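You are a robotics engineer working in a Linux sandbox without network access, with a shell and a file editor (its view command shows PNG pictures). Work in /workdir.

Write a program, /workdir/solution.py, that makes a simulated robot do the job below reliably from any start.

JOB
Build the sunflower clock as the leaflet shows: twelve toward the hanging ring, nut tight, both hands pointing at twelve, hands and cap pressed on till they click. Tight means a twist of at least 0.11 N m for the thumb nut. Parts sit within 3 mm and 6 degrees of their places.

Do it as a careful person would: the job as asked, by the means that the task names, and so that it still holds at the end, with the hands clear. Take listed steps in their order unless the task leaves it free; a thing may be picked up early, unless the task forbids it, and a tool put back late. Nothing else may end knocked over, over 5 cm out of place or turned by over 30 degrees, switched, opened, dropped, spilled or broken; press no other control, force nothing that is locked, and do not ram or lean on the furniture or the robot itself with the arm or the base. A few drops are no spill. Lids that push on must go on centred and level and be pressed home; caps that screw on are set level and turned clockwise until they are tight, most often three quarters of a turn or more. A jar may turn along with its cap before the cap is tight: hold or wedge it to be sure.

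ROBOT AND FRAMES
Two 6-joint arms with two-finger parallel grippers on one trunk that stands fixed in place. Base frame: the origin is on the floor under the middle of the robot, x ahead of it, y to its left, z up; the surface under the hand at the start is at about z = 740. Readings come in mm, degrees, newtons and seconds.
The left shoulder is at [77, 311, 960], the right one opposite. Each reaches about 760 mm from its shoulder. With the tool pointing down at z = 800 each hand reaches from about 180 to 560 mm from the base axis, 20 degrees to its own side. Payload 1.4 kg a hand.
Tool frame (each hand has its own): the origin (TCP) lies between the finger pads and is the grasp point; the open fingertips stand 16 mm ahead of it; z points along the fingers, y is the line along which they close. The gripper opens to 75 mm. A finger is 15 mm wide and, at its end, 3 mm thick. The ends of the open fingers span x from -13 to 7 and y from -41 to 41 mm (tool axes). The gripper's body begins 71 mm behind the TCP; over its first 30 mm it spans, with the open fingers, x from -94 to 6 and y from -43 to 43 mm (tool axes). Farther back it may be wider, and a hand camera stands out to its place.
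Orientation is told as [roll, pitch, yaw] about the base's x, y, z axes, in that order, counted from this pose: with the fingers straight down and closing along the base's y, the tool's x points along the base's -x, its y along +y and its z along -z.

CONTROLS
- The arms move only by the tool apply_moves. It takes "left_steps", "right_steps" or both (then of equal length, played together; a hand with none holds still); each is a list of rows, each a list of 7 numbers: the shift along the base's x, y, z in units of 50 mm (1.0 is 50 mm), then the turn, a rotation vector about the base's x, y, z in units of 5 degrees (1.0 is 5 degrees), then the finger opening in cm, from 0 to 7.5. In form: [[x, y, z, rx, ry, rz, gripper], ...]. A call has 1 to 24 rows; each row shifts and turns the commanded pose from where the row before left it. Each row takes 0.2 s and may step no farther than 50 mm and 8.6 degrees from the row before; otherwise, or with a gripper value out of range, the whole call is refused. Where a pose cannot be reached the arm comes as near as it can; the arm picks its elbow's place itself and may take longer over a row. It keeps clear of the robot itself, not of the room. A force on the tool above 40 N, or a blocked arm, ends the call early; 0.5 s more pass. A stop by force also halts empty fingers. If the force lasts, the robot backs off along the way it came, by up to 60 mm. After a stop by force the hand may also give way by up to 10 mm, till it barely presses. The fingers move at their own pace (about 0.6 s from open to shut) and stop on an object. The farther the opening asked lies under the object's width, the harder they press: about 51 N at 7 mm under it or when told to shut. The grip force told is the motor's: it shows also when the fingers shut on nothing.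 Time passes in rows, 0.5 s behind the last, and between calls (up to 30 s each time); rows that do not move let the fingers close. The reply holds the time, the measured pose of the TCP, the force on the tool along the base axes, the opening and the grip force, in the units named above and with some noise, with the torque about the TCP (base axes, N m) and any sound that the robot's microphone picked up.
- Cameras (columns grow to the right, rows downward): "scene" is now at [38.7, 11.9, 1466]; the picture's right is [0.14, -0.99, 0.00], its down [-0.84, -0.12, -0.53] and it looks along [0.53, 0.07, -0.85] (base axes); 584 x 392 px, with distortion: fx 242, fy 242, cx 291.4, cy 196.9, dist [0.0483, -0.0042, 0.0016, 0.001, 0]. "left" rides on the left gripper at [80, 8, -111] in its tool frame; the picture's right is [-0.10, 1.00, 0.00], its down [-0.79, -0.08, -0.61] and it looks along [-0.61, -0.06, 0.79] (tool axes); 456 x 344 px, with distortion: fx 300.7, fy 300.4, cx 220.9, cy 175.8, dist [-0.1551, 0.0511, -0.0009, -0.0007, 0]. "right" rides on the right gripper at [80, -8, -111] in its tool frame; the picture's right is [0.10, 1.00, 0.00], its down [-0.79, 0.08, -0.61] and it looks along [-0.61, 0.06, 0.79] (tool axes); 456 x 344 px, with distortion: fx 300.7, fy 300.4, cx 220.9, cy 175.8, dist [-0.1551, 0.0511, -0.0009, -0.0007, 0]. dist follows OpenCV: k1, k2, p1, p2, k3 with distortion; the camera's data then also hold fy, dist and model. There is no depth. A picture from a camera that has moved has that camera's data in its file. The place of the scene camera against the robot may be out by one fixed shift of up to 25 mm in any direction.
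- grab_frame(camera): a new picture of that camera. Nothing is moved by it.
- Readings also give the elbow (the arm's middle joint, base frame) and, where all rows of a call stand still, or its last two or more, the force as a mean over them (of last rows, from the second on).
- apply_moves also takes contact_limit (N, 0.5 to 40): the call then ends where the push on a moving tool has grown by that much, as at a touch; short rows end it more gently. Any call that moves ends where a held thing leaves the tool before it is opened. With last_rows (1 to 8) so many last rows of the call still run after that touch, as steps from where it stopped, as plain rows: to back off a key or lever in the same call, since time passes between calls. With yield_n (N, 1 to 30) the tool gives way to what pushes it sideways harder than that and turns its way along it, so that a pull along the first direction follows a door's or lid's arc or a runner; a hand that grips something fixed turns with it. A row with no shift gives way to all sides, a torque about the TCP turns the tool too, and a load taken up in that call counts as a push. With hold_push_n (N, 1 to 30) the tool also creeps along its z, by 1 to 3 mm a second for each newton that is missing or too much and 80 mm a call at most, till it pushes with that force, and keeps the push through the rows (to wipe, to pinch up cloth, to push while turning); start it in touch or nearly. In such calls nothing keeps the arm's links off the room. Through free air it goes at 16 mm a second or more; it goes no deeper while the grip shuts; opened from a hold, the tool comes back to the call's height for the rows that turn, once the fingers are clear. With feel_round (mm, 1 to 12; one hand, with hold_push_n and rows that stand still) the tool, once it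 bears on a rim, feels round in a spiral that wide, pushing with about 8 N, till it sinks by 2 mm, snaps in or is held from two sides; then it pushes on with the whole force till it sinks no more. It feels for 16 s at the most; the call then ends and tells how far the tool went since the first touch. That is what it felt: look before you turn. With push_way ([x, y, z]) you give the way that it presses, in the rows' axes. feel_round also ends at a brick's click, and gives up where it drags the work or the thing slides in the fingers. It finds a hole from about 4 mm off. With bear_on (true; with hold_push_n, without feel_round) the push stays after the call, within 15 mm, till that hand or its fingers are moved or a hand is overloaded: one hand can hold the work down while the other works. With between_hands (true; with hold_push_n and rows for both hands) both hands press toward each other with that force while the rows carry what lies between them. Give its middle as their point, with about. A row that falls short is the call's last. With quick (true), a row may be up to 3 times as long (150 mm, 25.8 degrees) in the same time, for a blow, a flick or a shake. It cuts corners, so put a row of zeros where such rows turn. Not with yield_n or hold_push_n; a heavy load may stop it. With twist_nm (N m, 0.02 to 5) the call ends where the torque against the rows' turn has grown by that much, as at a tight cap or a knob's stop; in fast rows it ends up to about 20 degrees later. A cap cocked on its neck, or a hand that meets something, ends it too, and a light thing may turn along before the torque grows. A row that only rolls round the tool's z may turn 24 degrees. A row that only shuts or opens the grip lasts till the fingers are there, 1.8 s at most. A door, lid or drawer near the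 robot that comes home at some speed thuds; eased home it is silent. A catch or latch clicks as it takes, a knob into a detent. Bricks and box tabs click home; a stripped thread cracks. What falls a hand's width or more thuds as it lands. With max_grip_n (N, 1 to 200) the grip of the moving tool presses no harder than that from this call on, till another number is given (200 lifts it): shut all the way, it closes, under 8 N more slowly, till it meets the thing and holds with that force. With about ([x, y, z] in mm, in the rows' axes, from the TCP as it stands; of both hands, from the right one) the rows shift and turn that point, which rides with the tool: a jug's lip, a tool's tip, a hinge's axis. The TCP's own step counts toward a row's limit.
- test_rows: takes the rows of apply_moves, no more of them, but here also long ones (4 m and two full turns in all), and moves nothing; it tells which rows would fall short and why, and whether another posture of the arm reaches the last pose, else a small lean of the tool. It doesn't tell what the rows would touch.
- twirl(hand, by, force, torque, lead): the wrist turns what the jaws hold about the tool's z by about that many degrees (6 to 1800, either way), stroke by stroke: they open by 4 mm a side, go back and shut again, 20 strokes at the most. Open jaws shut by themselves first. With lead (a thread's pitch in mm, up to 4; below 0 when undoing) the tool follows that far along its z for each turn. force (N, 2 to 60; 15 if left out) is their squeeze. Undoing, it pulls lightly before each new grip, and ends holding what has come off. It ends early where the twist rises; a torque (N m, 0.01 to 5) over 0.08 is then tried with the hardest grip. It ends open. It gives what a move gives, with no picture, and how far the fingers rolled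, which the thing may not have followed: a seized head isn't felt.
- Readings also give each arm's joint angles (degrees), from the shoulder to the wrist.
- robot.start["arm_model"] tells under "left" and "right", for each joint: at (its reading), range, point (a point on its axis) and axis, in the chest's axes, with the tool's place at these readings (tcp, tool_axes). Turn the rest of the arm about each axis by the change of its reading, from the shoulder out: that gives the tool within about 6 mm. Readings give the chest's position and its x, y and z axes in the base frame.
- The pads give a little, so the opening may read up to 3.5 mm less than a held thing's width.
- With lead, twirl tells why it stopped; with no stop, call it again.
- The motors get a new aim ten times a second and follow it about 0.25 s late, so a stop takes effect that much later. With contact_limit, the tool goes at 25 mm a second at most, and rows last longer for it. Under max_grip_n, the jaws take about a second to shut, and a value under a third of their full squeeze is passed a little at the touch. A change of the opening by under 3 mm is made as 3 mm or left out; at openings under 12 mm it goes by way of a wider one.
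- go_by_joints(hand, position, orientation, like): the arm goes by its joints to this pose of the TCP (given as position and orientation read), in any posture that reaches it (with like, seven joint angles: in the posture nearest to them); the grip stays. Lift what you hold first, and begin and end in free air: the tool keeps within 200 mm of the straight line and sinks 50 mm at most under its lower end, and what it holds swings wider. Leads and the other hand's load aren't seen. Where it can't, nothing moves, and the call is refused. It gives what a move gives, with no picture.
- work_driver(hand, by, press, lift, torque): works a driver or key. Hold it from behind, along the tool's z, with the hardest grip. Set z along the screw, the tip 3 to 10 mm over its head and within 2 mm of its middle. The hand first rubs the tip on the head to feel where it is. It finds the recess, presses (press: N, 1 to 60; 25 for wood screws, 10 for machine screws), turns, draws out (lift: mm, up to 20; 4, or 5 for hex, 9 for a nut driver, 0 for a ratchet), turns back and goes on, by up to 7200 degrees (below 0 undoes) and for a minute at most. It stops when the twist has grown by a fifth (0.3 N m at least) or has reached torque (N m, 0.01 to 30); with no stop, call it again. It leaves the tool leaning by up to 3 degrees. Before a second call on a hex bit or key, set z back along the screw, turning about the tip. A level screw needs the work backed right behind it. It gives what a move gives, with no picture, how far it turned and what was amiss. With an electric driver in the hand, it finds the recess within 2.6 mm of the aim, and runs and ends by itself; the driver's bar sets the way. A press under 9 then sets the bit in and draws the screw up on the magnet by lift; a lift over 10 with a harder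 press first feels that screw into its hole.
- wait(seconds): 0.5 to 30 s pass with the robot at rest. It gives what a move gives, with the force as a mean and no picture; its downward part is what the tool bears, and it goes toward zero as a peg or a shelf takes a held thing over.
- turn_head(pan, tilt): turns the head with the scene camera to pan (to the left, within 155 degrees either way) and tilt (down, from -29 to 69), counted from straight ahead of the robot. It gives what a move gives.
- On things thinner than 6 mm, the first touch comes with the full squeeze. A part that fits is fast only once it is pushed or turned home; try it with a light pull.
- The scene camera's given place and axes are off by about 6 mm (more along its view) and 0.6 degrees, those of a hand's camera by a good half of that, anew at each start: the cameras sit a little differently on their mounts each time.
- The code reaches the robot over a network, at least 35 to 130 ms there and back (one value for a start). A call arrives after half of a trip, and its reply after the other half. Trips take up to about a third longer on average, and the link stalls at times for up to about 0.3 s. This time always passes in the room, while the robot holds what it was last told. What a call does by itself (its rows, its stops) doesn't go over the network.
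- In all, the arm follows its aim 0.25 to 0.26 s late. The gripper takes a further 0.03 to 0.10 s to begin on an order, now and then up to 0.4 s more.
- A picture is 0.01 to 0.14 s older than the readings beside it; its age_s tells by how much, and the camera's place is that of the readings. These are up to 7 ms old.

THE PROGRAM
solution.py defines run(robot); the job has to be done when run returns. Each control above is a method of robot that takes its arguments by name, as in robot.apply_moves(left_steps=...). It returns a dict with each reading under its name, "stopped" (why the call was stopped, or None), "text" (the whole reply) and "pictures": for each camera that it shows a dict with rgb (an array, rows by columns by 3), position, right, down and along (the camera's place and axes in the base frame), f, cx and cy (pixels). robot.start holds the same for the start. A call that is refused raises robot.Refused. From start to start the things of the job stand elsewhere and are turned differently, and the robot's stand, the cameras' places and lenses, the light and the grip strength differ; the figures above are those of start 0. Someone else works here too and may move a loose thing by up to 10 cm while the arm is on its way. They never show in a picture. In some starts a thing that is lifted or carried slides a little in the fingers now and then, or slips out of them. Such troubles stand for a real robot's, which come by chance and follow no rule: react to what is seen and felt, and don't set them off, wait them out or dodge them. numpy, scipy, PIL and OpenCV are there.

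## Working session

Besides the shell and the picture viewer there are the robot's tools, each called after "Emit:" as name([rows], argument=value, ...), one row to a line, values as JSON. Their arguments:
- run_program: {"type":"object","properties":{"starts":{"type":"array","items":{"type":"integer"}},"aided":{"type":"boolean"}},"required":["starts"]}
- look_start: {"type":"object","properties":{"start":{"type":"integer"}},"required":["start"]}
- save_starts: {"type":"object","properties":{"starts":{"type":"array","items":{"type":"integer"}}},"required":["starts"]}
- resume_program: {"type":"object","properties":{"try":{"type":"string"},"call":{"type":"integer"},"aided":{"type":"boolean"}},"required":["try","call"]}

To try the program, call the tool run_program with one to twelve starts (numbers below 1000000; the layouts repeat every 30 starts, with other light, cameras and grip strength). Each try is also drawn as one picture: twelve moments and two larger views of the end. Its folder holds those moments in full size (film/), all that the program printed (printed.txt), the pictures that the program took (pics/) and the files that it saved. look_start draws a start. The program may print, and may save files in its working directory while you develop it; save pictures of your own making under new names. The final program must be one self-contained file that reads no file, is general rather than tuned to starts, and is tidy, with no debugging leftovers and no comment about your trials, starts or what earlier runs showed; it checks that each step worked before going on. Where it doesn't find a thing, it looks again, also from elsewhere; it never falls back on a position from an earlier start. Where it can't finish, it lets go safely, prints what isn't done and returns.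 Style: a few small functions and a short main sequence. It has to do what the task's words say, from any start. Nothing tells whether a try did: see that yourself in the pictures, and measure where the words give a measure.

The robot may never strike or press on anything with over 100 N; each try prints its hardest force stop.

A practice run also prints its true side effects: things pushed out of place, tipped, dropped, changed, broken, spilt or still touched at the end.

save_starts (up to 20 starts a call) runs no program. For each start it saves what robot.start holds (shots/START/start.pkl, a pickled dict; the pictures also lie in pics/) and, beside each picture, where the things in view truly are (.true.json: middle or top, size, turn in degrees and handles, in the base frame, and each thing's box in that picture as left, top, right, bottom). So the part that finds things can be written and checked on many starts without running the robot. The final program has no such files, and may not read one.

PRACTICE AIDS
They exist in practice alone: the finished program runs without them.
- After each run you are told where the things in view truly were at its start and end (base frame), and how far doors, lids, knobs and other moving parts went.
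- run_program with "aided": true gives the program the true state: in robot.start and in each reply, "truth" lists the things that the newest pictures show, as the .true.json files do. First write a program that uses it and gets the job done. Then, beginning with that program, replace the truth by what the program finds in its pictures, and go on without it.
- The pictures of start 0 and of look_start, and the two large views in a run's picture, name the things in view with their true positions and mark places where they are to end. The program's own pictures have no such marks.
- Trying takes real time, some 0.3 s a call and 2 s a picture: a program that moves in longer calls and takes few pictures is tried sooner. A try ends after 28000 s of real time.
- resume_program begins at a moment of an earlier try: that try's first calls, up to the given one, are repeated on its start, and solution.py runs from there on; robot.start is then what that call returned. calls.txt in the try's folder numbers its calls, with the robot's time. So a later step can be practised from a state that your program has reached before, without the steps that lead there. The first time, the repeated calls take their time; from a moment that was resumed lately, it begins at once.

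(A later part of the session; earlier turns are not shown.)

```bash
cd /workdir; cat src/a_geometry* src/b_shapes*
```

```text
"""Builds the sunflower clock: petals, face, thumb nut, hour hand, minute hand, cap.

Lengths are in mm and angles in degrees; a pose is a 4 x 4 matrix in the base frame.
"""
import contextlib
import functools
import itertools
from collections import namedtuple
from operator import itemgetter

import cv2
import numpy as np
from numpy.linalg import inv, norm
from scipy.ndimage import gaussian_filter1d
from scipy.spatial import ConvexHull
from scipy.spatial.transform import Rotation

TABLE, BOARD = 740.0, 749.0
SIDES = {"left": 1, "right": -1}
second = itemgetter(1)


class Missed(Exception):
    """A step did not work out as it should."""


# ---------------------------------------------------------------- poses and joints

def frame(place=(0, 0, 0), yaw=0.0, pitch=0.0, roll=0.0):
    cy, cp, cr = np.cos(np.radians([yaw, pitch, roll]))
    sy, sp, sr = np.sin(np.radians([yaw, pitch, roll]))
    return np.array([[cy * cp, cy * sp * sr - sy * cr, cy * sp * cr + sy * sr, place[0]],
                     [sy * cp, sy * sp * sr + cy * cr, sy * sp * cr - cy * sr, place[1]],
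                     [-sp, cp * sr, cp * cr, place[2]], [0, 0, 0, 1]])


FLIP = frame(pitch=180)
TIP = np.array([2.0, 0, 16])  # middle of the fingertips in the tool frame


def carry(pose, points):
    return np.asarray(points) @ pose[:3, :3].T + pose[:3, 3]


def raised(pose, height):
    return frame((0, 0, height)) @ pose


def level(pose, height):
    return frame((*pose[:2, 3], height), heading(pose))


def unit(vectors):
    return vectors / norm(vectors, axis=-1, keepdims=True)


def wrap(angle, period=360):
    return (angle + period / 2) % period - period / 2


def bearing(vector):
    return np.degrees(np.arctan2(vector[1], vector[0]))


def heading(pose):
    return bearing(pose[:2, 0])


def tilt(pose):
    return np.degrees(np.arccos(np.clip(pose[2, 2], -1, 1)))


def apart(a, b):
    return norm(a[:2, 3] - b[:2, 3])


def nudge(pose, change):
    """The pose shifted and turned (rotation vector) along its own axes."""
    step = frame(change[:3])
    step[:3, :3] = Rotation.from_rotvec(change[3:], degrees=True).as_matrix()
    return pose @ step


def gap(a, b):
    """The change that nudges pose a into pose b."""
    step = inv(a) @ b
    return np.r_[step[:3, 3], Rotation.from_matrix(step[:3, :3]).as_rotvec(degrees=True)]


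def between(a, b, share):
    return nudge(a, share * gap(a, b))


def swung(pose, pivot, place):
    """The pose turned about a pivot till it lies in line with a place."""
    turn = frame(pivot)
    turn[:3, :3] = Rotation.align_vectors([place - pivot], [pose[:3, 3] - pivot])[0].as_matrix()
    return turn @ frame(-pivot) @ pose


def shoulder(side):
    return np.array([60.0, 300 * SIDES[side], 960])


def tool_pose(side, q):
    """Joints: swing, shoulder, elbow, wrist pitch, wrist roll, spin."""
    return (frame(shoulder(side), q[0]) @ frame((20, 0, 0), pitch=q[1]) @ frame((0, 0, 264), pitch=q[2] - 90)
            @ frame((245, 0, 60), pitch=q[3] - 90) @ frame((0, 0, -74), roll=q[4]) @ frame(yaw=q[5])
            @ frame((-44, 0, -166.3)) @ FLIP)


def joints_for(side, pose):
    """The joints that give a tool pose. The arm is never quite stretched: it falls short instead."""
    wrist = carry(pose, (-44, 0, -166.3)) - shoulder(side)
    swing = bearing(wrist)
    turn = frame(yaw=-swing) @ pose @ FLIP
    pitch = np.arctan2(turn[0, 2], turn[2, 2])
    roll, spin = -np.arcsin(turn[1, 2]), np.arctan2(turn[1, 0], turn[1, 1])
    fore, up = np.hypot(245, 60), wrist[2] + 74 * np.cos(pitch)
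    out = min(norm(wrist[:2]) - 20 + 74 * np.sin(pitch), np.sqrt(max(501 ** 2 - up ** 2, 0)))
    bend = np.arccos(np.clip((out ** 2 + up ** 2 - 264 ** 2 - fore ** 2) / (2 * 264 * fore), -1, 1))
    lift = np.arctan2(out, up) - np.arctan2(fore * np.sin(bend), 264 + fore * np.cos(bend))
    elbow = bend + np.arctan2(60, 245)
    return np.r_[swing, np.degrees([lift, elbow, pitch - lift - elbow + np.pi, roll, spin])]


def joint_margin(q):
    """How many degrees the joint nearest to its limit has left."""
    return min(q[1] + 20, q[2] - 43, 160 - q[2], 85 - abs(q[3]), 80 - abs(q[4]), 112 - abs(q[5]))


def rates(function, at):
    """The Jacobian of a function."""
    base = function(at)
    return np.column_stack([(function(at + 1e-3 * e) - base) * 1e3 for e in np.eye(len(at))])



# ---------------------------------------------------------------- shapes of the parts

class Shape:
    """A body made of convex solids, each given as (colour, corner points)."""

    def __init__(self, solids, spacing=2.0):
        self.solids = solids
        self.colours = np.array([colour for colour, _ in solids])
        self.points = np.vstack([points for _, points in solids])
        self.radius = norm(self.points, axis=1).max()
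        hulls = [ConvexHull(points) for _, points in solids]
        planes = [np.unique(hull.equations.round(5), axis=0) for hull in hulls]
        self.first = np.cumsum([0] + [len(p) for p in planes[:-1]])
        self.planes = np.vstack(planes).astype(np.float32)
        self.marks = np.array([[*mark, k] for k, hull in enumerate(hulls) for mark in edge_marks(hull, spacing)])

    def cast(self, eye, rays):
        """Distance and colour of the first solid that each ray meets, in the shape's own axes."""
        normals = self.planes[:, :3]
        slope = rays.astype(np.float32) @ normals.T
        slope[slope == 0] = 1e-9
        reach = -(normals @ eye + self.planes[:, 3]).astype(np.float32) / slope
        enter = np.maximum.reduceat(np.where(slope < 0, reach, 0), self.first, axis=1)
        leave = np.minimum.reduceat(np.where(slope > 0, reach, np.inf), self.first, axis=1)
        enter[enter >= leave] = np.inf
        return enter.min(1), self.colours[enter.argmin(1)]


def edge_marks(hull, spacing):
    """Points along a solid's edges, each with the edge's direction and its two faces' normals."""
    for i, neighbours in enumerate(hull.neighbors):
        for j in neighbours[neighbours > i]:
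            one, other = hull.equations[[i, j], :3]
            if one @ other < 0.9999:
                a, b = hull.points[np.intersect1d(hull.simplices[i], hull.simplices[j])]
                count = max(1, round(norm(b - a) / spacing))
                for share in (np.arange(count) + 0.5) / count:
                    yield [*(a + share * (b - a)), *unit(b - a), *one, *other]


def slab(half_outline, low, high, yaw=0.0):
    """A prism whose outline is mirrored in its x axis."""
    corners = [(x, y * s, z) for x, y in half_outline for s in (1, -1) for z in (low, high)]
    return carry(frame(yaw=yaw), np.unique(corners, axis=0))


def box(*ranges):
    return np.array(list(itertools.product(*ranges)), float)


def lathe(*profile, sides=24):
    angles = np.arange(sides) * 2 * np.pi / sides
    return np.array([(r * np.cos(a), r * np.sin(a), z) for r, z in profile for a in angles])


def clock_hand(colour, blade, bore):
    return Shape([(colour, lathe((9, 0), (9, 8.5), (8.5, 9))), (colour, slab(blade, 0, 3)),
                  ("hole", lathe((bore, 8.9), (bore, 9.05), sides=12))], 1.5)


@functools.cache
def fingers(opening):
    levels = [(16, -2, 0, 3.0), (-10.5, -27, 0.4, 7.5), (-55, -69, 22, 26)]
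    solids = []
    for s in (1, -1):
        rings = [[(x, s * (opening / 2 + y), z) for x, y in ((far, inner), (6, inner), (6, outer), (far, inner + 1))]
                 for z, far, inner, outer in levels]
        solids += [("dark", np.array(rings[0] + rings[1])), ("dark", np.array(rings[1] + rings[2]))]
    return Shape(solids)


PALM = Shape([("palm", box((-94, 10), (-70, 70), (-110, -60)))], 50)
TRAY = Shape([("grey", box((-170, 170), (-420, 420), (TABLE - BOARD, 0)))], 8)
ROUND_TRAY = Shape([("leaflet", box((180, 400), (-235, 235), (0, 300))),
                    ("counter", box((-400, 400), (-900, -585), (0, 220)))], 500)
STAND = Shape([("stand", box((0, 172), (-700, 700), (0, 895)))], 500)

# The clock's origin is the middle of the star's top, with x toward the hanging ring.
STAR = BOARD + 24
RING = np.array([135.0, 0, -3])
SLOTS = [frame(yaw=22.5 + 45 * k) @ frame((85, 0, 0)) for k in range(8)]
FACE_SEAT, NUT_SEAT, HOUR_SEAT, MINUTE_SEAT, CAP_SEAT = (frame((0, 0, z)) for z in (10, 28, 38.7, 50, 59))
BACK_SHAPE = Shape(
    [("foot", lathe((87, -24), (87, -5.5), sides=32)), ("orange", lathe((98.1, -5.5), (98.1, 0), sides=48)),
     ("green", np.vstack([slab([(33.15, 11.15)], 0, 7.35, 22.5 + 45 * k) for k in range(8)])),
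     ("boss", box((-7.8, 7.8), (-7.8, 7.8), (7.35, 23))), ("metal", lathe((4.3, 23), (4.3, 38.7), sides=12)),
     ("metal", lathe((3, 38.7), (3, 50), sides=12)), ("metal", lathe((2, 50), (2, 66), sides=12))]
    + [("orange", slab([(125, 0), (113, 12.4), (102, 20.2), (90, 26.5)], -5.5, 0, 45 * k)) for k in range(8)]
    + [("green", slab([(34.9, 2.4), (59.15, 16.07)], 0, 7.35, 45 * k)) for k in range(8)], 2.5)
PETAL_SHAPE = Shape([
    ("yellow", slab([(-50, 9.85), (-21.6, 6.7)], 0, 10)),
    ("yellow", slab([(-21.6, 11.4), (-8.9, 19.5), (7.9, 22.4), (25.7, 18.4), (40.1, 9), (50, 0)], 0, 10))])
FACE_SHAPE = Shape([("brown", lathe((66, 0), (66, 5), sides=64)), ("brown", lathe((18, 5), (18, 18))),
                    ("hole", box((-8.4, 8.4), (-8.4, 8.4), (17.9, 18.05)))])
NUT_SHAPE = Shape([("brass", lathe((13.3, 0), (14, 0.7), (14, 8.3), (13.3, 9), sides=32)),
                   ("hole", lathe((5, 8.9), (5, 9.05), sides=16))])
HOUR_SHAPE = clock_hand("green", [(6, 2.9), (24.3, 6), (40, 0)], 3.2)
MINUTE_SHAPE = clock_hand("white", [(6, 3), (38, 4), (60, 0)], 2.2)
CAP_SHAPE = Shape([("red", lathe((7.4, 0), (7.5, 9.2), (4, 12)))], 1.5)
LYING_CAP_SHAPE = Shape([("red", carry(frame((-6, 0, 7.5), pitch=90), CAP_SHAPE.points))], 1.5)

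# yaws: the turns to look for; hold: where the fingertips go to grip it; turns: how the hand may stand to it;
# lean: how far the hand may lean as it sets it;
# entries: the heights over its seat at which it has to find its way in, each with the aim that this takes
Part = namedtuple("Part", "name shape colour yaws width hold turns lean entries upright", defaults=[True])
ALL_ROUND, SQUARE, ALONG, ORIGIN = range(0, 360, 15), (0, 90, 180, 270), (0, 180, 155, 205), np.zeros(3)
BACK = Part("clock back", BACK_SHAPE, "green", range(0, 45, 5), 21, (0, 0, 11), SQUARE, 45, [(0, 0)])
PETAL = Part("petal", PETAL_SHAPE, "yellow", ALL_ROUND, 45, (8, 0, 0), (180, 0), 30, [(7.35, 0.6), (2.5, 0.6)])
FACE = Part("face", FACE_SHAPE, "brown", [0], 36, (0, 0, 5), ALL_ROUND, 45, [(56, 2), (13, 0.5)])
NUT = Part("thumb nut", NUT_SHAPE, "brass", [0], 28, ORIGIN, [0], 20, [(38, 1.2), (11.7, 0.6)])
HOUR = Part("hour hand", HOUR_SHAPE, "green", ALL_ROUND, 18, ORIGIN, ALONG, 20, [(27.3, 0.6), (11.3, 0.4)])
MINUTE = Part("minute hand", MINUTE_SHAPE, "white", range(0, 360, 10), 18, ORIGIN, ALONG, 20, [(16, 0.4)])
CAP = Part("cap", CAP_SHAPE, "red", [0], 15, ORIGIN, [0], 20, [(7, 0.4)])
CAP_ON_SIDE = CAP._replace(shape=LYING_CAP_SHAPE, turns=(0, 180), upright=False)
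CAP_ON_TOP = CAP._replace(turns=ALL_ROUND, upright=False)
```

```bash
cd /workdir; cat src/c_vision*
```

```text
# ---------------------------------------------------------------- seeing

def ramp(value, zero, one):
    return np.clip((value - zero) / (one - zero), 0, 1)


TINTS = {  # how much a hue, saturation and brightness look like each colour, from 0 to 1
    "yellow": lambda h, s, v: ramp(s * h, 8, 38) * (0.4 + 0.6 * ramp(h, 34, 42)) * ramp(h, 88, 70) * ramp(v, 0.1, 0.35),
    "green": lambda h, s, v: ramp(h, 50, 90) * ramp(h, 180, 150) * ramp(s, 0.1, 0.28),
    "orange": lambda h, s, v: ramp(h, 70, 48) * ramp(h, 10, 22) * ramp(s, 0.15, 0.85),
    "brass": lambda h, s, v: ramp(h, 70, 52) * ramp(h, 28, 38) * ramp(s, 0.3, 0.75) * ramp(v, 1.3, 0.5),
    "brown": lambda h, s, v: ramp(h, 44, 28) * ramp(h, -25, -5) * ramp(s, 0.08, 0.3) * ramp(v, 0.8, 0.45),
    "red": lambda h, s, v: ramp(abs(h), 20, 6) * ramp(s, 0.25, 0.65),
    "white": lambda h, s, v: ramp(v, 0.3, 1.0) * ramp(s, 0.45, 0.2),
    "grey": lambda h, s, v: ramp(s, 0.32, 0.2) * ramp(v, 0.15, 0.22) * ramp(v, 0.66, 0.56),
    "dark": lambda h, s, v: ramp(v, 0.6, 0.15) * ramp(s, 0.8, 0.3),
    "hole": lambda h, s, v: 1 - v ** 0.4,
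}


def tint(rgb, colour):
    h, s, v = np.moveaxis(cv2.cvtColor(np.float32(rgb), cv2.COLOR_RGB2HSV), -1, 0)
    return TINTS[colour](wrap(h - 90) + 90, s, v)


def white_balance(picture):
    rgb = picture["rgb"] / 255
    grey = rgb[(tint(rgb, "grey") > 0.5) & (rgb.max(2) > 0.3)]
    return np.median(grey[:, 1:2] / grey, axis=0) if len(grey) > 500 else np.ones(3)


def camera_pose(picture):
    pose = frame(picture["position"])
    pose[:3, :3] = Rotation.from_matrix(np.c_[picture["right"], picture["down"], picture["along"]]).as_matrix()
    return pose


class View:
    """A picture, the pose it was taken from, and the (shape, pose) pairs known to stand in it."""

    def __init__(self, picture, gains, pose, things=()):
        rgb = np.float32(picture["rgb"]) / 255
        self.rgb = np.float32(np.clip(rgb * (gains + (1 - gains) * ramp(rgb, 0.9, 1)), 0, 1))
        self.focal = np.array([picture["f"], picture.get("fy", picture["f"])])
        self.centre = np.array([picture["cx"], picture["cy"]])
        self.distortion = picture.get("dist", np.zeros(5))
        self.pose, self.things = pose, list(things)

    @property
    def eye(self):
        return self.pose[:3, 3]

    def project(self, points):
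        local = carry(inv(self.pose), points)
        x, y = np.moveaxis(np.clip(local[..., :2] / np.maximum(local[..., 2:], 1e-3), -3, 3), -1, 0)
        k1, k2, p1, p2, k3 = self.distortion
        rr = np.minimum(x * x + y * y, 3)
        scale = 1 + rr * (k1 + rr * (k2 + rr * k3))
        return np.stack([x * scale + 2 * p1 * x * y + p2 * (rr + 2 * x * x),
                         y * scale + 2 * p2 * x * y + p1 * (rr + 2 * y * y)], -1) * self.focal + self.centre

    def sample(self, pixels):
        return cv2.remap(self.rgb, np.float32(pixels), None, cv2.INTER_CUBIC,
                         borderMode=cv2.BORDER_REPLICATE).clip(0, 1)

    def covers(self, pixels):
        return np.all((pixels > 4) & (pixels < np.array(self.rgb.shape[1::-1]) - 5), axis=-1)

    def cast(self, points, extra=()):
        """Along the rays through the points: how far behind each the first thing lies, and its colour."""
        rays = points - self.eye
        ways = unit(rays)
        depth, colour = np.full(len(rays), np.inf), np.full(len(rays), "", "U8")
        for shape, pose in [*self.things, *extra]:
            eye = carry(inv(pose), self.eye)
            near = np.flatnonzero((ways @ (self.eye - pose[:3, 3])) ** 2 > eye @ eye - shape.radius ** 2)
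            distance, hit = shape.cast(eye, ways[near] @ pose[:3, :3])
            first = distance < depth[near]
            depth[near[first]], colour[near[first]] = distance[first], hit[first]
        return depth - norm(rays, axis=1), colour

    def look_up(self, points, room=-8):
        """The colours at a 2-D array of points, and which of them are in view with some room behind them."""
        pixels = self.project(points)
        free = self.cast(points.reshape(-1, 3))[0].reshape(points.shape[:2]) > room
        return self.sample(pixels), self.covers(pixels) & free


def outline(view, shape, pose):
    """The marks on a shape's visible outline, with their colours and outward normals in the picture."""
    points = carry(pose, shape.marks[:, :3])
    way, one, other = (shape.marks[:, i:i + 3] @ pose[:3, :3].T for i in (3, 6, 9))
    rays = points - view.eye
    index = np.flatnonzero(((one * rays).sum(1) * (other * rays).sum(1) < 0) & view.covers(view.project(points)))
    points, rays, way = points[index], rays[index], way[index]
    out = unit(np.cross(rays, way))
    out *= (np.sign((out * (one + other)[index]).sum(1)) * (rays @ view.pose[:3, 2]) / view.focal[0])[:, None]
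    colours = shape.colours[shape.marks[index, 12].astype(int)]
    keep = np.isin(colours, [*TINTS, "metal"])
    for offset, allowance in ((-2.5, 10), (-1, 4), (1, 10), (3, 10)):
        behind, seen = view.cast(points + offset * out, [(shape, pose)])
        keep &= ((seen == colours) == (offset < 0)) & (behind > -allowance - 3 * norm(offset * out, axis=1))
    pixels = view.project(points)
    normals = unit(view.project(points + 0.1 * way) - pixels)[:, ::-1] * [1, -1]
    normals *= np.sign((normals * (view.project(points + out) - pixels)).sum(1))[:, None]
    return shape.marks[index[keep], :3], colours[keep], pixels[keep], normals[keep]


def find_edges(view, colours, pixels, normals, reach):
    """Along each normal: the offset in pixels at which the colour ends, and how sure that is."""
    steps = np.arange(-reach - 3, reach + 3.01, 0.5)
    lines = pixels[:, None] + steps[:, None] * normals[:, None]
    strips = sum(view.sample(lines + k * normals[:, None, ::-1] * [1, -1]) for k in (-1, 0, 1)) / 3
    drop = np.full(strips.shape[:2], 0.12)
    for colour in set(colours) - {"metal"}:
        own = tint(strips[colours == colour], colour)
        drop[colours == colour] = -6.3 * gaussian_filter1d(own, 2.5, axis=1, order=1)
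    slope = norm(gaussian_filter1d(strips, 1.2, axis=1, order=1), axis=2)
    peak = (slope >= np.roll(slope, 1, 1)) & (slope > np.roll(slope, -1, 1)) & (abs(steps) <= reach)
    best = (peak * drop * np.sqrt(slope) * np.exp(-0.5 * (steps / reach) ** 2)).argmax(1).clip(1, len(steps) - 2)
    row = np.arange(len(best))
    before, at, after = (slope[row, best + k] for k in (-1, 0, 1))
    fine = np.clip((before - after) / np.minimum(before - 2 * at + after, -1e-9), -1, 1) / 4
    return steps[best] + fine, ramp(drop[row, best], 0.02, 0.16) * ramp(at, 0.003, 0.012) * peak[row, best]


def edge_terms(view, shape, pose, reach):
    """Per outline mark: how it moves with the pose, how far off it is, and its weight."""
    marks, colours, pixels, normals = outline(view, shape, pose)
    if len(marks) == 0:
        return np.zeros((0, 8))
    slopes = rates(lambda change: (view.project(carry(nudge(pose, change), marks)) * normals).sum(1), np.zeros(6))
    return np.column_stack([slopes, *find_edges(view, colours, pixels, normals, reach)])


def fit(view, shape, guess, slack, reaches=(12, 8, 5, 3, 2, 2), axes=np.eye(4), first_step=np.zeros(3)):
    """The pose near a guess that lays the shape's outline on the picture's edges, and the share that agrees.

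    The slack tells how far the pose may stray along and round some axes that are fixed to the shape.
    """
    stray = rates(lambda change: gap(axes, nudge(np.eye(4), change) @ axes) / slack, np.zeros(6))
    pose, pull = frame(first_step) @ guess, stray.T @ stray
    for reach in reaches:
        terms = edge_terms(view, shape, pose, reach)
        if len(terms) < 12:
            return pose, 0.0
        slopes, offsets, sure = terms[:, :6], terms[:, 6], terms[:, 7]
        change, back = np.zeros(6), gap(pose, guess)
        for scale in np.geomspace(reach, reach / 5, 6):
            weights = sure / (1 + ((offsets - slopes @ change) / scale) ** 2) ** 2
            change = np.linalg.solve(slopes.T @ (slopes * weights[:, None]) + pull,
                                     slopes.T @ (weights * offsets) + pull @ back)
        pose = nudge(pose, change)
    return pose, float(np.mean((sure > 0.2) & (abs(offsets - slopes @ change) < 1)))


def fit_round(view, shape, guess, slack, axes=np.eye(4)):
    """A close fit at the guess or, if that agrees clearly less, the best of some looser fits round it."""
    pose, share = fit(view, shape, guess, slack, (4, 3, 2, 2), axes)
    if share > 0.8:
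        return pose, share
    steps = box((-4, 0, 4), (-4, 0, 4)) @ view.pose[:3, :2].T
    other = max((fit(view, shape, guess, slack, (10, 6, 4, 2, 2), axes, step) for step in steps), key=second)
    return other if other[1] > share + 0.12 else (pose, share)


def stencil(shape, colour, yaw, slant, step):
    """What a shape covers of a plan view, seen at a slant, and a band round that."""
    solids = [carry(frame(yaw=yaw), points) for own, points in shape.solids if own == colour]
    flat = [(points[:, :2] + points[:, 2:] * slant) / step for points in solids]
    band = max(2, round(6 / step))
    half = int(max(abs(points).max() for points in flat)) + band + 2
    inner = np.zeros((2 * half + 1, 2 * half + 1), np.uint8)
    for points in flat:
        cv2.fillConvexPoly(inner, cv2.convexHull(np.int32((points + half) * 16)), 1, shift=4)
    grown = cv2.dilate(inner, cv2.getStructuringElement(cv2.MORPH_ELLIPSE, (2 * band + 1, 2 * band + 1)))
    return np.float32(inner), np.float32(grown - inner)


def search(view, shape, colour, yaws, middle, half, step):
    """Yields (score, pose), best first, where the picture, laid flat, has a patch of that colour and shape."""
    x, y = np.meshgrid(*(np.arange(-reach, reach, step) for reach in half))
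    points = np.stack([x, y, 0 * x], -1) + middle
    rgb, seen = view.look_up(points, 15)
    seen = cv2.erode(np.float32(seen), np.ones((5, 5)))
    wide = np.ones((int(shape.points[:, 1].max() / step) * 2 + 5,) * 2)
    own = cv2.morphologyEx(np.float32(tint(rgb, colour) * seen), cv2.MORPH_TOPHAT, wide)
    ray = middle - view.eye
    scores = []
    for yaw in yaws:
        means = []
        for mask in stencil(shape, colour, yaw, ray[:2] / max(-ray[2], 20), step):
            total, area = (cv2.filter2D(image, -1, mask, borderType=cv2.BORDER_CONSTANT) for image in (own, seen))
            means.append((total / np.maximum(area, 0.5), area / mask.sum()))
        scores.append((means[0][0] - means[1][0]) * ramp(means[0][1], 0.2, 0.8) * ramp(means[1][1], 0.1, 0.5))
    best, turn = np.max(scores, 0), np.argmax(scores, 0)
    while best.max() > 0:
        at = np.unravel_index(best.argmax(), best.shape)
        pose = frame(points[at], yaws[turn[at]])
        yield float(best[at]), pose
        best[norm(carry(inv(pose), points) / (1.3, 0.8, 1), axis=2) < shape.radius] = 0


Sighting = namedtuple("Sighting", "pose score part")


def closer_look(view, part, pose, slack, reaches):
    """Fits a part to a patch of its colour, in each way that it may lie there."""
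    guesses = [(part, pose)] + [(part, pose @ frame((10, 0, 0), 180))] * (part is PETAL)
    if part is CAP:
        guesses += [(CAP_ON_SIDE, pose @ frame(yaw=yaw)) for yaw in range(0, 360, 30)]
    pose, share, part = max(((*fit(view, kind.shape, guess, slack, reaches), kind) for kind, guess in guesses),
                            key=lambda one: one[1] + 0.05 * one[2].upright)
    if part is CAP:
        red = view.sample(view.project(carry(pose, [lathe((radius, 12)) for radius in (1, 2, 3, 4)])))[..., 0]
        part = CAP_ON_TOP if red.min() < 0.35 * np.percentile(red, 75) else CAP  # its hole is dark
    if part is FACE:
        pose, match = toward_twelve(view, pose)
        share *= ramp(match, 0.2, 0.5)
    return Sighting(pose, share, part)


def spot(view, part, middle, half, step, count, resting):
    """The likeliest few sightings of a part; resting(pose) tells the height and slack it has there."""
    found = []
    reaches = np.geomspace(2 + max(6, part.shape.radius / 7) * view.focal[0] / norm(middle - view.eye), 2, 5)
    for score, pose in itertools.islice(search(view, part.shape, part.colour, part.yaws, middle, half, step), count):
        height, slack = resting(pose)
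        ray = pose[:3, 3] - view.eye
        seen = closer_look(view, part, frame(ray * (height - pose[2, 3]) / ray[2]) @ pose, slack, reaches)
        found.append(seen._replace(score=min(2 * score, 1) * seen.score))
    return sorted(found, key=second, reverse=True)


def turned_like(clock, other):
    """The star looks the same every 45 degrees: of those poses, the one that points most like another."""
    return clock @ frame(yaw=45 * round(wrap(heading(other) - heading(clock)) / 45))


def toward_ring(view, clock):
    """A clock pose, turned so that it points at the hanging ring if that stands out."""
    circles = np.array([lathe((radius, 0)) + RING for radius in (12, 5, 19)])
    shifted = np.vstack([circles + (x, y, 0) for x in (-2, 0, 2) for y in (-2, 0, 2)])

    def contrast(pose):
        rgb, seen = view.look_up(carry(pose, shifted))
        on, inside, outside = np.moveaxis(rgb[..., 2].reshape(9, 3, -1), 1, 0)
        return max(np.mean(on - np.maximum(inside, outside), axis=1).max() * seen.mean(), 0.03)

    return max((clock @ frame(yaw=yaw) for yaw in range(0, 360, 45)), key=contrast)


@functools.cache
def dial():
    """Points in rings round the face, and how light its numerals and its pointer make each."""
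    drawing, font = np.zeros((700, 700), np.float32), cv2.FONT_HERSHEY_SIMPLEX
    for hour in range(1, 13):
        width, height = cv2.getTextSize(str(hour), font, 2.6, 10)[0]
        x, y = 350 + 258 * np.sin(hour * np.pi / 6), 350 - 258 * np.cos(hour * np.pi / 6)
        cv2.putText(drawing, str(hour), (int(x - width / 2) + 3, int(y + height / 2) - 4), font, 2.6, 1, 10)
    cv2.fillConvexPoly(drawing, np.array([(350, 145), (325, 190), (375, 190)]), 1)
    points = np.array([lathe((radius, 5.5), sides=720) for radius in range(28, 63)])
    pixels = np.float32(350 - 5 * points[..., 1::-1])
    light = cv2.remap(cv2.GaussianBlur(drawing, (0, 0), 5), pixels, None, cv2.INTER_LINEAR)
    return points, light - light.mean()


def toward_twelve(view, face):
    """A face pose, turned so that it points at the twelve, and how well the numerals match."""
    points, drawn = dial()
    rgb, seen = view.look_up(carry(face, points))
    light = (rgb[..., 2] - rgb[..., 2][seen].sum() / max(seen.sum(), 1)) * seen
    match = np.fft.irfft(np.fft.rfft(light) * np.fft.rfft(drawn).conj()).sum(0)
    return face @ frame(yaw=match.argmax() / 2), match.max() / (norm(light) * norm(drawn) + 1e-9)
```

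```bash
cd /workdir; cat src/d_arm*
```

```text
# ---------------------------------------------------------------- moving

CRUISE = 885.0  # height of the tool between places
STIFFNESS = np.array([80, 80, 80, 20, 20, 10]) * 1000 * np.radians(1) ** 2  # N mm for one degree squared
FRICTION = np.array([[-0.5, -1.9, -1.1, -1.15, -0.75, -0.7], [0.5, 1.3, 1.1, 1.15, 0.75, 0.7]])
LIMITS = np.array([140, 110, 170, 85.5, 85, 116])
HOME = np.array([0, 30, 90, 60, 0, 0])


class Arm:
    """An arm whose readings are off by errors, and whose aim has to lead them against friction."""

    def __init__(self, robot, side):
        self.robot, self.side = robot, side
        self.errors, self.leads, self.clicked = np.zeros(9), FRICTION.copy(), False
        self.read(robot.start)
        self.aim, self.opening = self.joints, 75.0
        self.held, self.hold, self.picture = None, None, None
        picture = robot.start["pictures"][side]
        self.gains = white_balance(picture)
        self.mount = self.told_mount = inv(self.pose) @ camera_pose(picture)

    @property
    def pose(self):
        return self.pose_at(self.joints, self.errors)

    @property
    def bears(self):
        """Whether the shoulder leans on something."""
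        return (self.aim - self.joints)[1] > 2.3

    @property
    def twist(self):
        """The clockwise twist of the wrist in N m, friction included: the mean of what its motor and its lag tell."""
        return (self.torque - 0.175 * (self.aim - self.joints)[5]) / 2

    def offset(self, errors):
        """The errors are six joint angles and a shift; in the home posture the angles don't move the tool."""
        return errors[6:] + (tool_pose(self.side, HOME) - tool_pose(self.side, HOME + errors[:6]))[:3, 3]

    def pose_at(self, q, errors):
        """The tool's true pose at some joint readings."""
        return frame(self.offset(errors)) @ tool_pose(self.side, q + errors[:6])

    def joints_at(self, pose):
        """The joint readings that bring the tool truly to a pose, or as near as is safe."""
        pose = tool_pose(self.side, np.clip(joints_for(self.side, pose), -LIMITS, LIMITS))
        return np.clip(joints_for(self.side, frame(-self.offset(self.errors)) @ pose) - self.errors[:6], -LIMITS, LIMITS)

    def read(self, reply):
        s, side = SIDES[self.side], self.side
        a = reply[side + "_joint angles"]
        q = np.array([-s * a[0], a[1], a[3], a[4], s * (a[5] - 90), s * a[6]])
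        miss = reply[side + "_position"] - tool_pose(side, q)[:3, 3]
        self.joints = q + np.linalg.pinv(rates(lambda x: tool_pose(side, x)[:3, 3], q)) @ miss
        self.width, self.force, self.angles = reply[side + "_width"], np.array(reply[side + "_wrist_force"]), a
        self.torque = reply[side + "_ft_torque"][2]
        self.listen(reply)

    def listen(self, reply):
        self.clicked |= "snap" in reply["text"] or "click" in reply["text"]
        return reply

    def play(self, aims, rest=1):
        """Sends the aim through a list of joint vectors, a row each where the step allows."""
        poses, rows = [tool_pose(self.side, q) for q in (self.aim, *aims, *[aims[-1]] * rest)], []
        for a, b in zip(poses, poses[1:]):
            shift, turn = b[:3, 3] - a[:3, 3], a[:3, :3] @ gap(a, b)[3:]
            count = int(max(norm(shift) / 49, norm(turn) / 8.5)) + 1
            rows += [[*(shift / count / 50), *(turn / count / 5), self.opening / 10]] * count
        self.aim, self.picture = aims[-1], None
        for first in range(0, len(rows), 24):
            reply = self.robot.apply_moves(**{self.side + "_steps": np.array(rows[first:first + 24]).tolist()})
            self.read(reply)
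            if reply["stopped"] or "now the measured one" in reply["text"]:
                self.aim = self.joints
                raise Missed(f"the {self.side} arm was stopped: {reply['stopped']}")

    def renew_aim(self):
        """Tells the aim outright, since it drifts when it is told by steps."""
        pose = tool_pose(self.side, self.aim)
        turn = Rotation.from_matrix((pose @ FLIP)[:3, :3]).as_euler("xyz", degrees=True)
        with contextlib.suppress(self.robot.Refused):
            self.read(self.robot.go_by_joints(hand=self.side, position=pose[:3, 3].tolist(),
                                              orientation=turn.tolist(), like=self.angles))

    def follow(self, path, rest=1, learn=True):
        """Takes the joints along a path, and learns how far each one lags."""
        aims, aim, last, run = [], self.aim, self.joints, np.zeros(6)
        for q in path:
            step = np.where(abs(q - last) > np.where((q - last) * run > 0, 0, 0.06), q - last, 0)
            run = np.where(step * run < 0, 0, run) + step
            aim = np.where(step != 0, q + np.where(step > 0, self.leads[1], self.leads[0]), aim)
            last = last + step
            aims.append(aim)
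        self.play(aims, rest)
        if learn:
            lag = np.clip(self.aim - self.joints, FRICTION - 0.8, FRICTION + 0.8)
            self.leads += (run * [[-1], [1]] > 1) * (lag - self.leads) / 2

    def edge(self, point, shift, turn=0.0):
        """Shifts a point of the tool a little: sideways and round with the wrist, down with the shoulder."""
        def place(q):
            pose = self.pose_at(q, self.errors)
            return np.r_[carry(pose, point), wrap(heading(pose) - facing)]

        facing, step, lag = heading(self.pose), np.zeros(6), self.aim - self.joints
        slopes = rates(place, self.joints)
        step[1] = shift[2] * inv(slopes[:3, [1, 3, 4]])[0, 2]
        step[3:] = np.linalg.solve(slopes[[0, 1, 3], 3:], (np.r_[shift, turn] - slopes @ step)[[0, 1, 3]])
        step[5] *= turn != 0
        step[3:5] = np.linalg.solve(slopes[:2, 3:5], shift[:2] - slopes[:2, [1, 5]] @ step[[1, 5]])
        lead = 0.7 * np.where(step > 0, self.leads[1], self.leads[0])
        lag = np.where((abs(step) > 0.04) & ((lead - lag) * step > 0), lead, lag)
        lag[3:] = np.clip(lag, *(1.3 * self.leads))[3:]
        lag[[0, 2]] = 0
        self.play([self.joints + lag + step], rest=1)

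    def settle(self, point, place, tolerance=0.8):
        """Edges a point of the tool to a place near it, and no higher than it is."""
        for _ in range(5):
            miss = place - carry(self.pose, point)
            if self.bears or norm(miss[:2]) < tolerance and miss[2] > -2:
                return
            self.edge(point, np.r_[miss[:2], min(miss[2], 0)])

    def touch_down(self):
        """Lowers the fingertips till they bear on something."""
        for _ in range(5):
            if not self.bears:
                self.edge(TIP, np.array([0, 0, -5]))

    def push(self, force, rest=1):
        """Bears down with a force in newtons, without a sideways part."""
        give = -force * rates(lambda q: tool_pose(self.side, q)[2:3, 3], self.joints)[0] / STIFFNESS
        end = self.joints + give + np.clip(give, *self.leads)
        self.play(np.linspace(self.aim, end, int(abs(end - self.aim).max() / 1.5) + 2)[1:], rest)

    def press(self, force):
        """Bears down by the arm's own control, which can press harder."""
        self.picture = None
        rows = [[0] * 6 + [self.opening / 10]] * 12
        self.read(self.robot.apply_moves(**{self.side + "_steps": rows}, hold_push_n=force, push_way=[0, 0, -1]))
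        self.aim = self.joints
        self.renew_aim()

    def above(self, pose, height, point=TIP):
        """A pose from which shoulder and wrist alone lower a point of the tool straight down into another."""
        q, place = self.joints_at(pose), carry(pose, point) + (0, 0, height)
        for _ in range(3):
            slopes = rates(lambda x: carry(self.pose_at(x, self.errors), point), q)[:, [1, 3, 4]]
            q[[1, 3, 4]] += np.linalg.solve(slopes, place - carry(self.pose_at(q, self.errors), point))
        return self.pose_at(q, self.errors)

    def line(self, start, end, speed):
        """The joints along a straight way, which begins and ends slowly."""
        change, swing = gap(start, end), abs(self.joints_at(end) - self.joints_at(start))[:3].max()
        count = int(max(norm(change[:3]) / speed, norm(change[3:]) / 6, swing * 6 / speed) * 1.5) + 2
        shares = np.sin(np.arange(1, count + 1) / count * np.pi / 2) ** 2
        return [self.joints_at(between(start, end, share)) for share in shares]

    def slide(self, pose, speed=20, **options):
        self.follow(self.line(self.pose, pose, speed), **options)

    def travel(self, pose):
        """Goes up, over at cruising height, and down to a pose."""
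        over = [raised(end, max(0, CRUISE - end[2, 3])) for end in (self.pose, pose)]
        start, end = (joints_for(self.side, p) for p in over)
        count = int(max(apart(*over) / 40, abs(end - start).max() / 7)) + 1
        across = [tool_pose(self.side, q) for q in np.linspace(start, end, count + 1)[1:]]
        self.follow(self.line(self.pose, over[0], 40)
                    + [self.joints_at(raised(p, max(0, CRUISE - p[2, 3]))) for p in across]
                    + self.line(over[1], pose, 40), rest=0)
        self.renew_aim()

    def park(self):
        away = frame((270, 440 * SIDES[self.side], 1010), pitch=-15) @ FLIP
        if apart(self.pose, away) > 25:
            self.travel(away)

    def set_opening(self, opening):
        self.opening = opening
        self.play([self.aim], rest=1)

    def look(self, things=()):
        self.picture = self.picture or self.listen(self.robot.grab_frame(camera=self.side))["pictures"][self.side]
        self.joints = joints_for(self.side, camera_pose(self.picture) @ inv(self.told_mount))
        own = [(fingers(round(self.width)), self.pose), (PALM, self.pose)]
        return View(self.picture, self.gains, self.pose @ self.mount, [*own, *things])

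    def find_fingers(self):
        """Finds out how the camera sits, from where it sees the open fingers."""
        view = self.look()
        shape = view.things.pop(0)[0]
        seen, share = fit(view, shape, self.pose, (5, 5, 5, 0.3, 0.3, 0.3), (20, 12, 8, 5, 3, 2, 2))
        if share > 0.4:
            self.mount = inv(seen) @ view.pose
```

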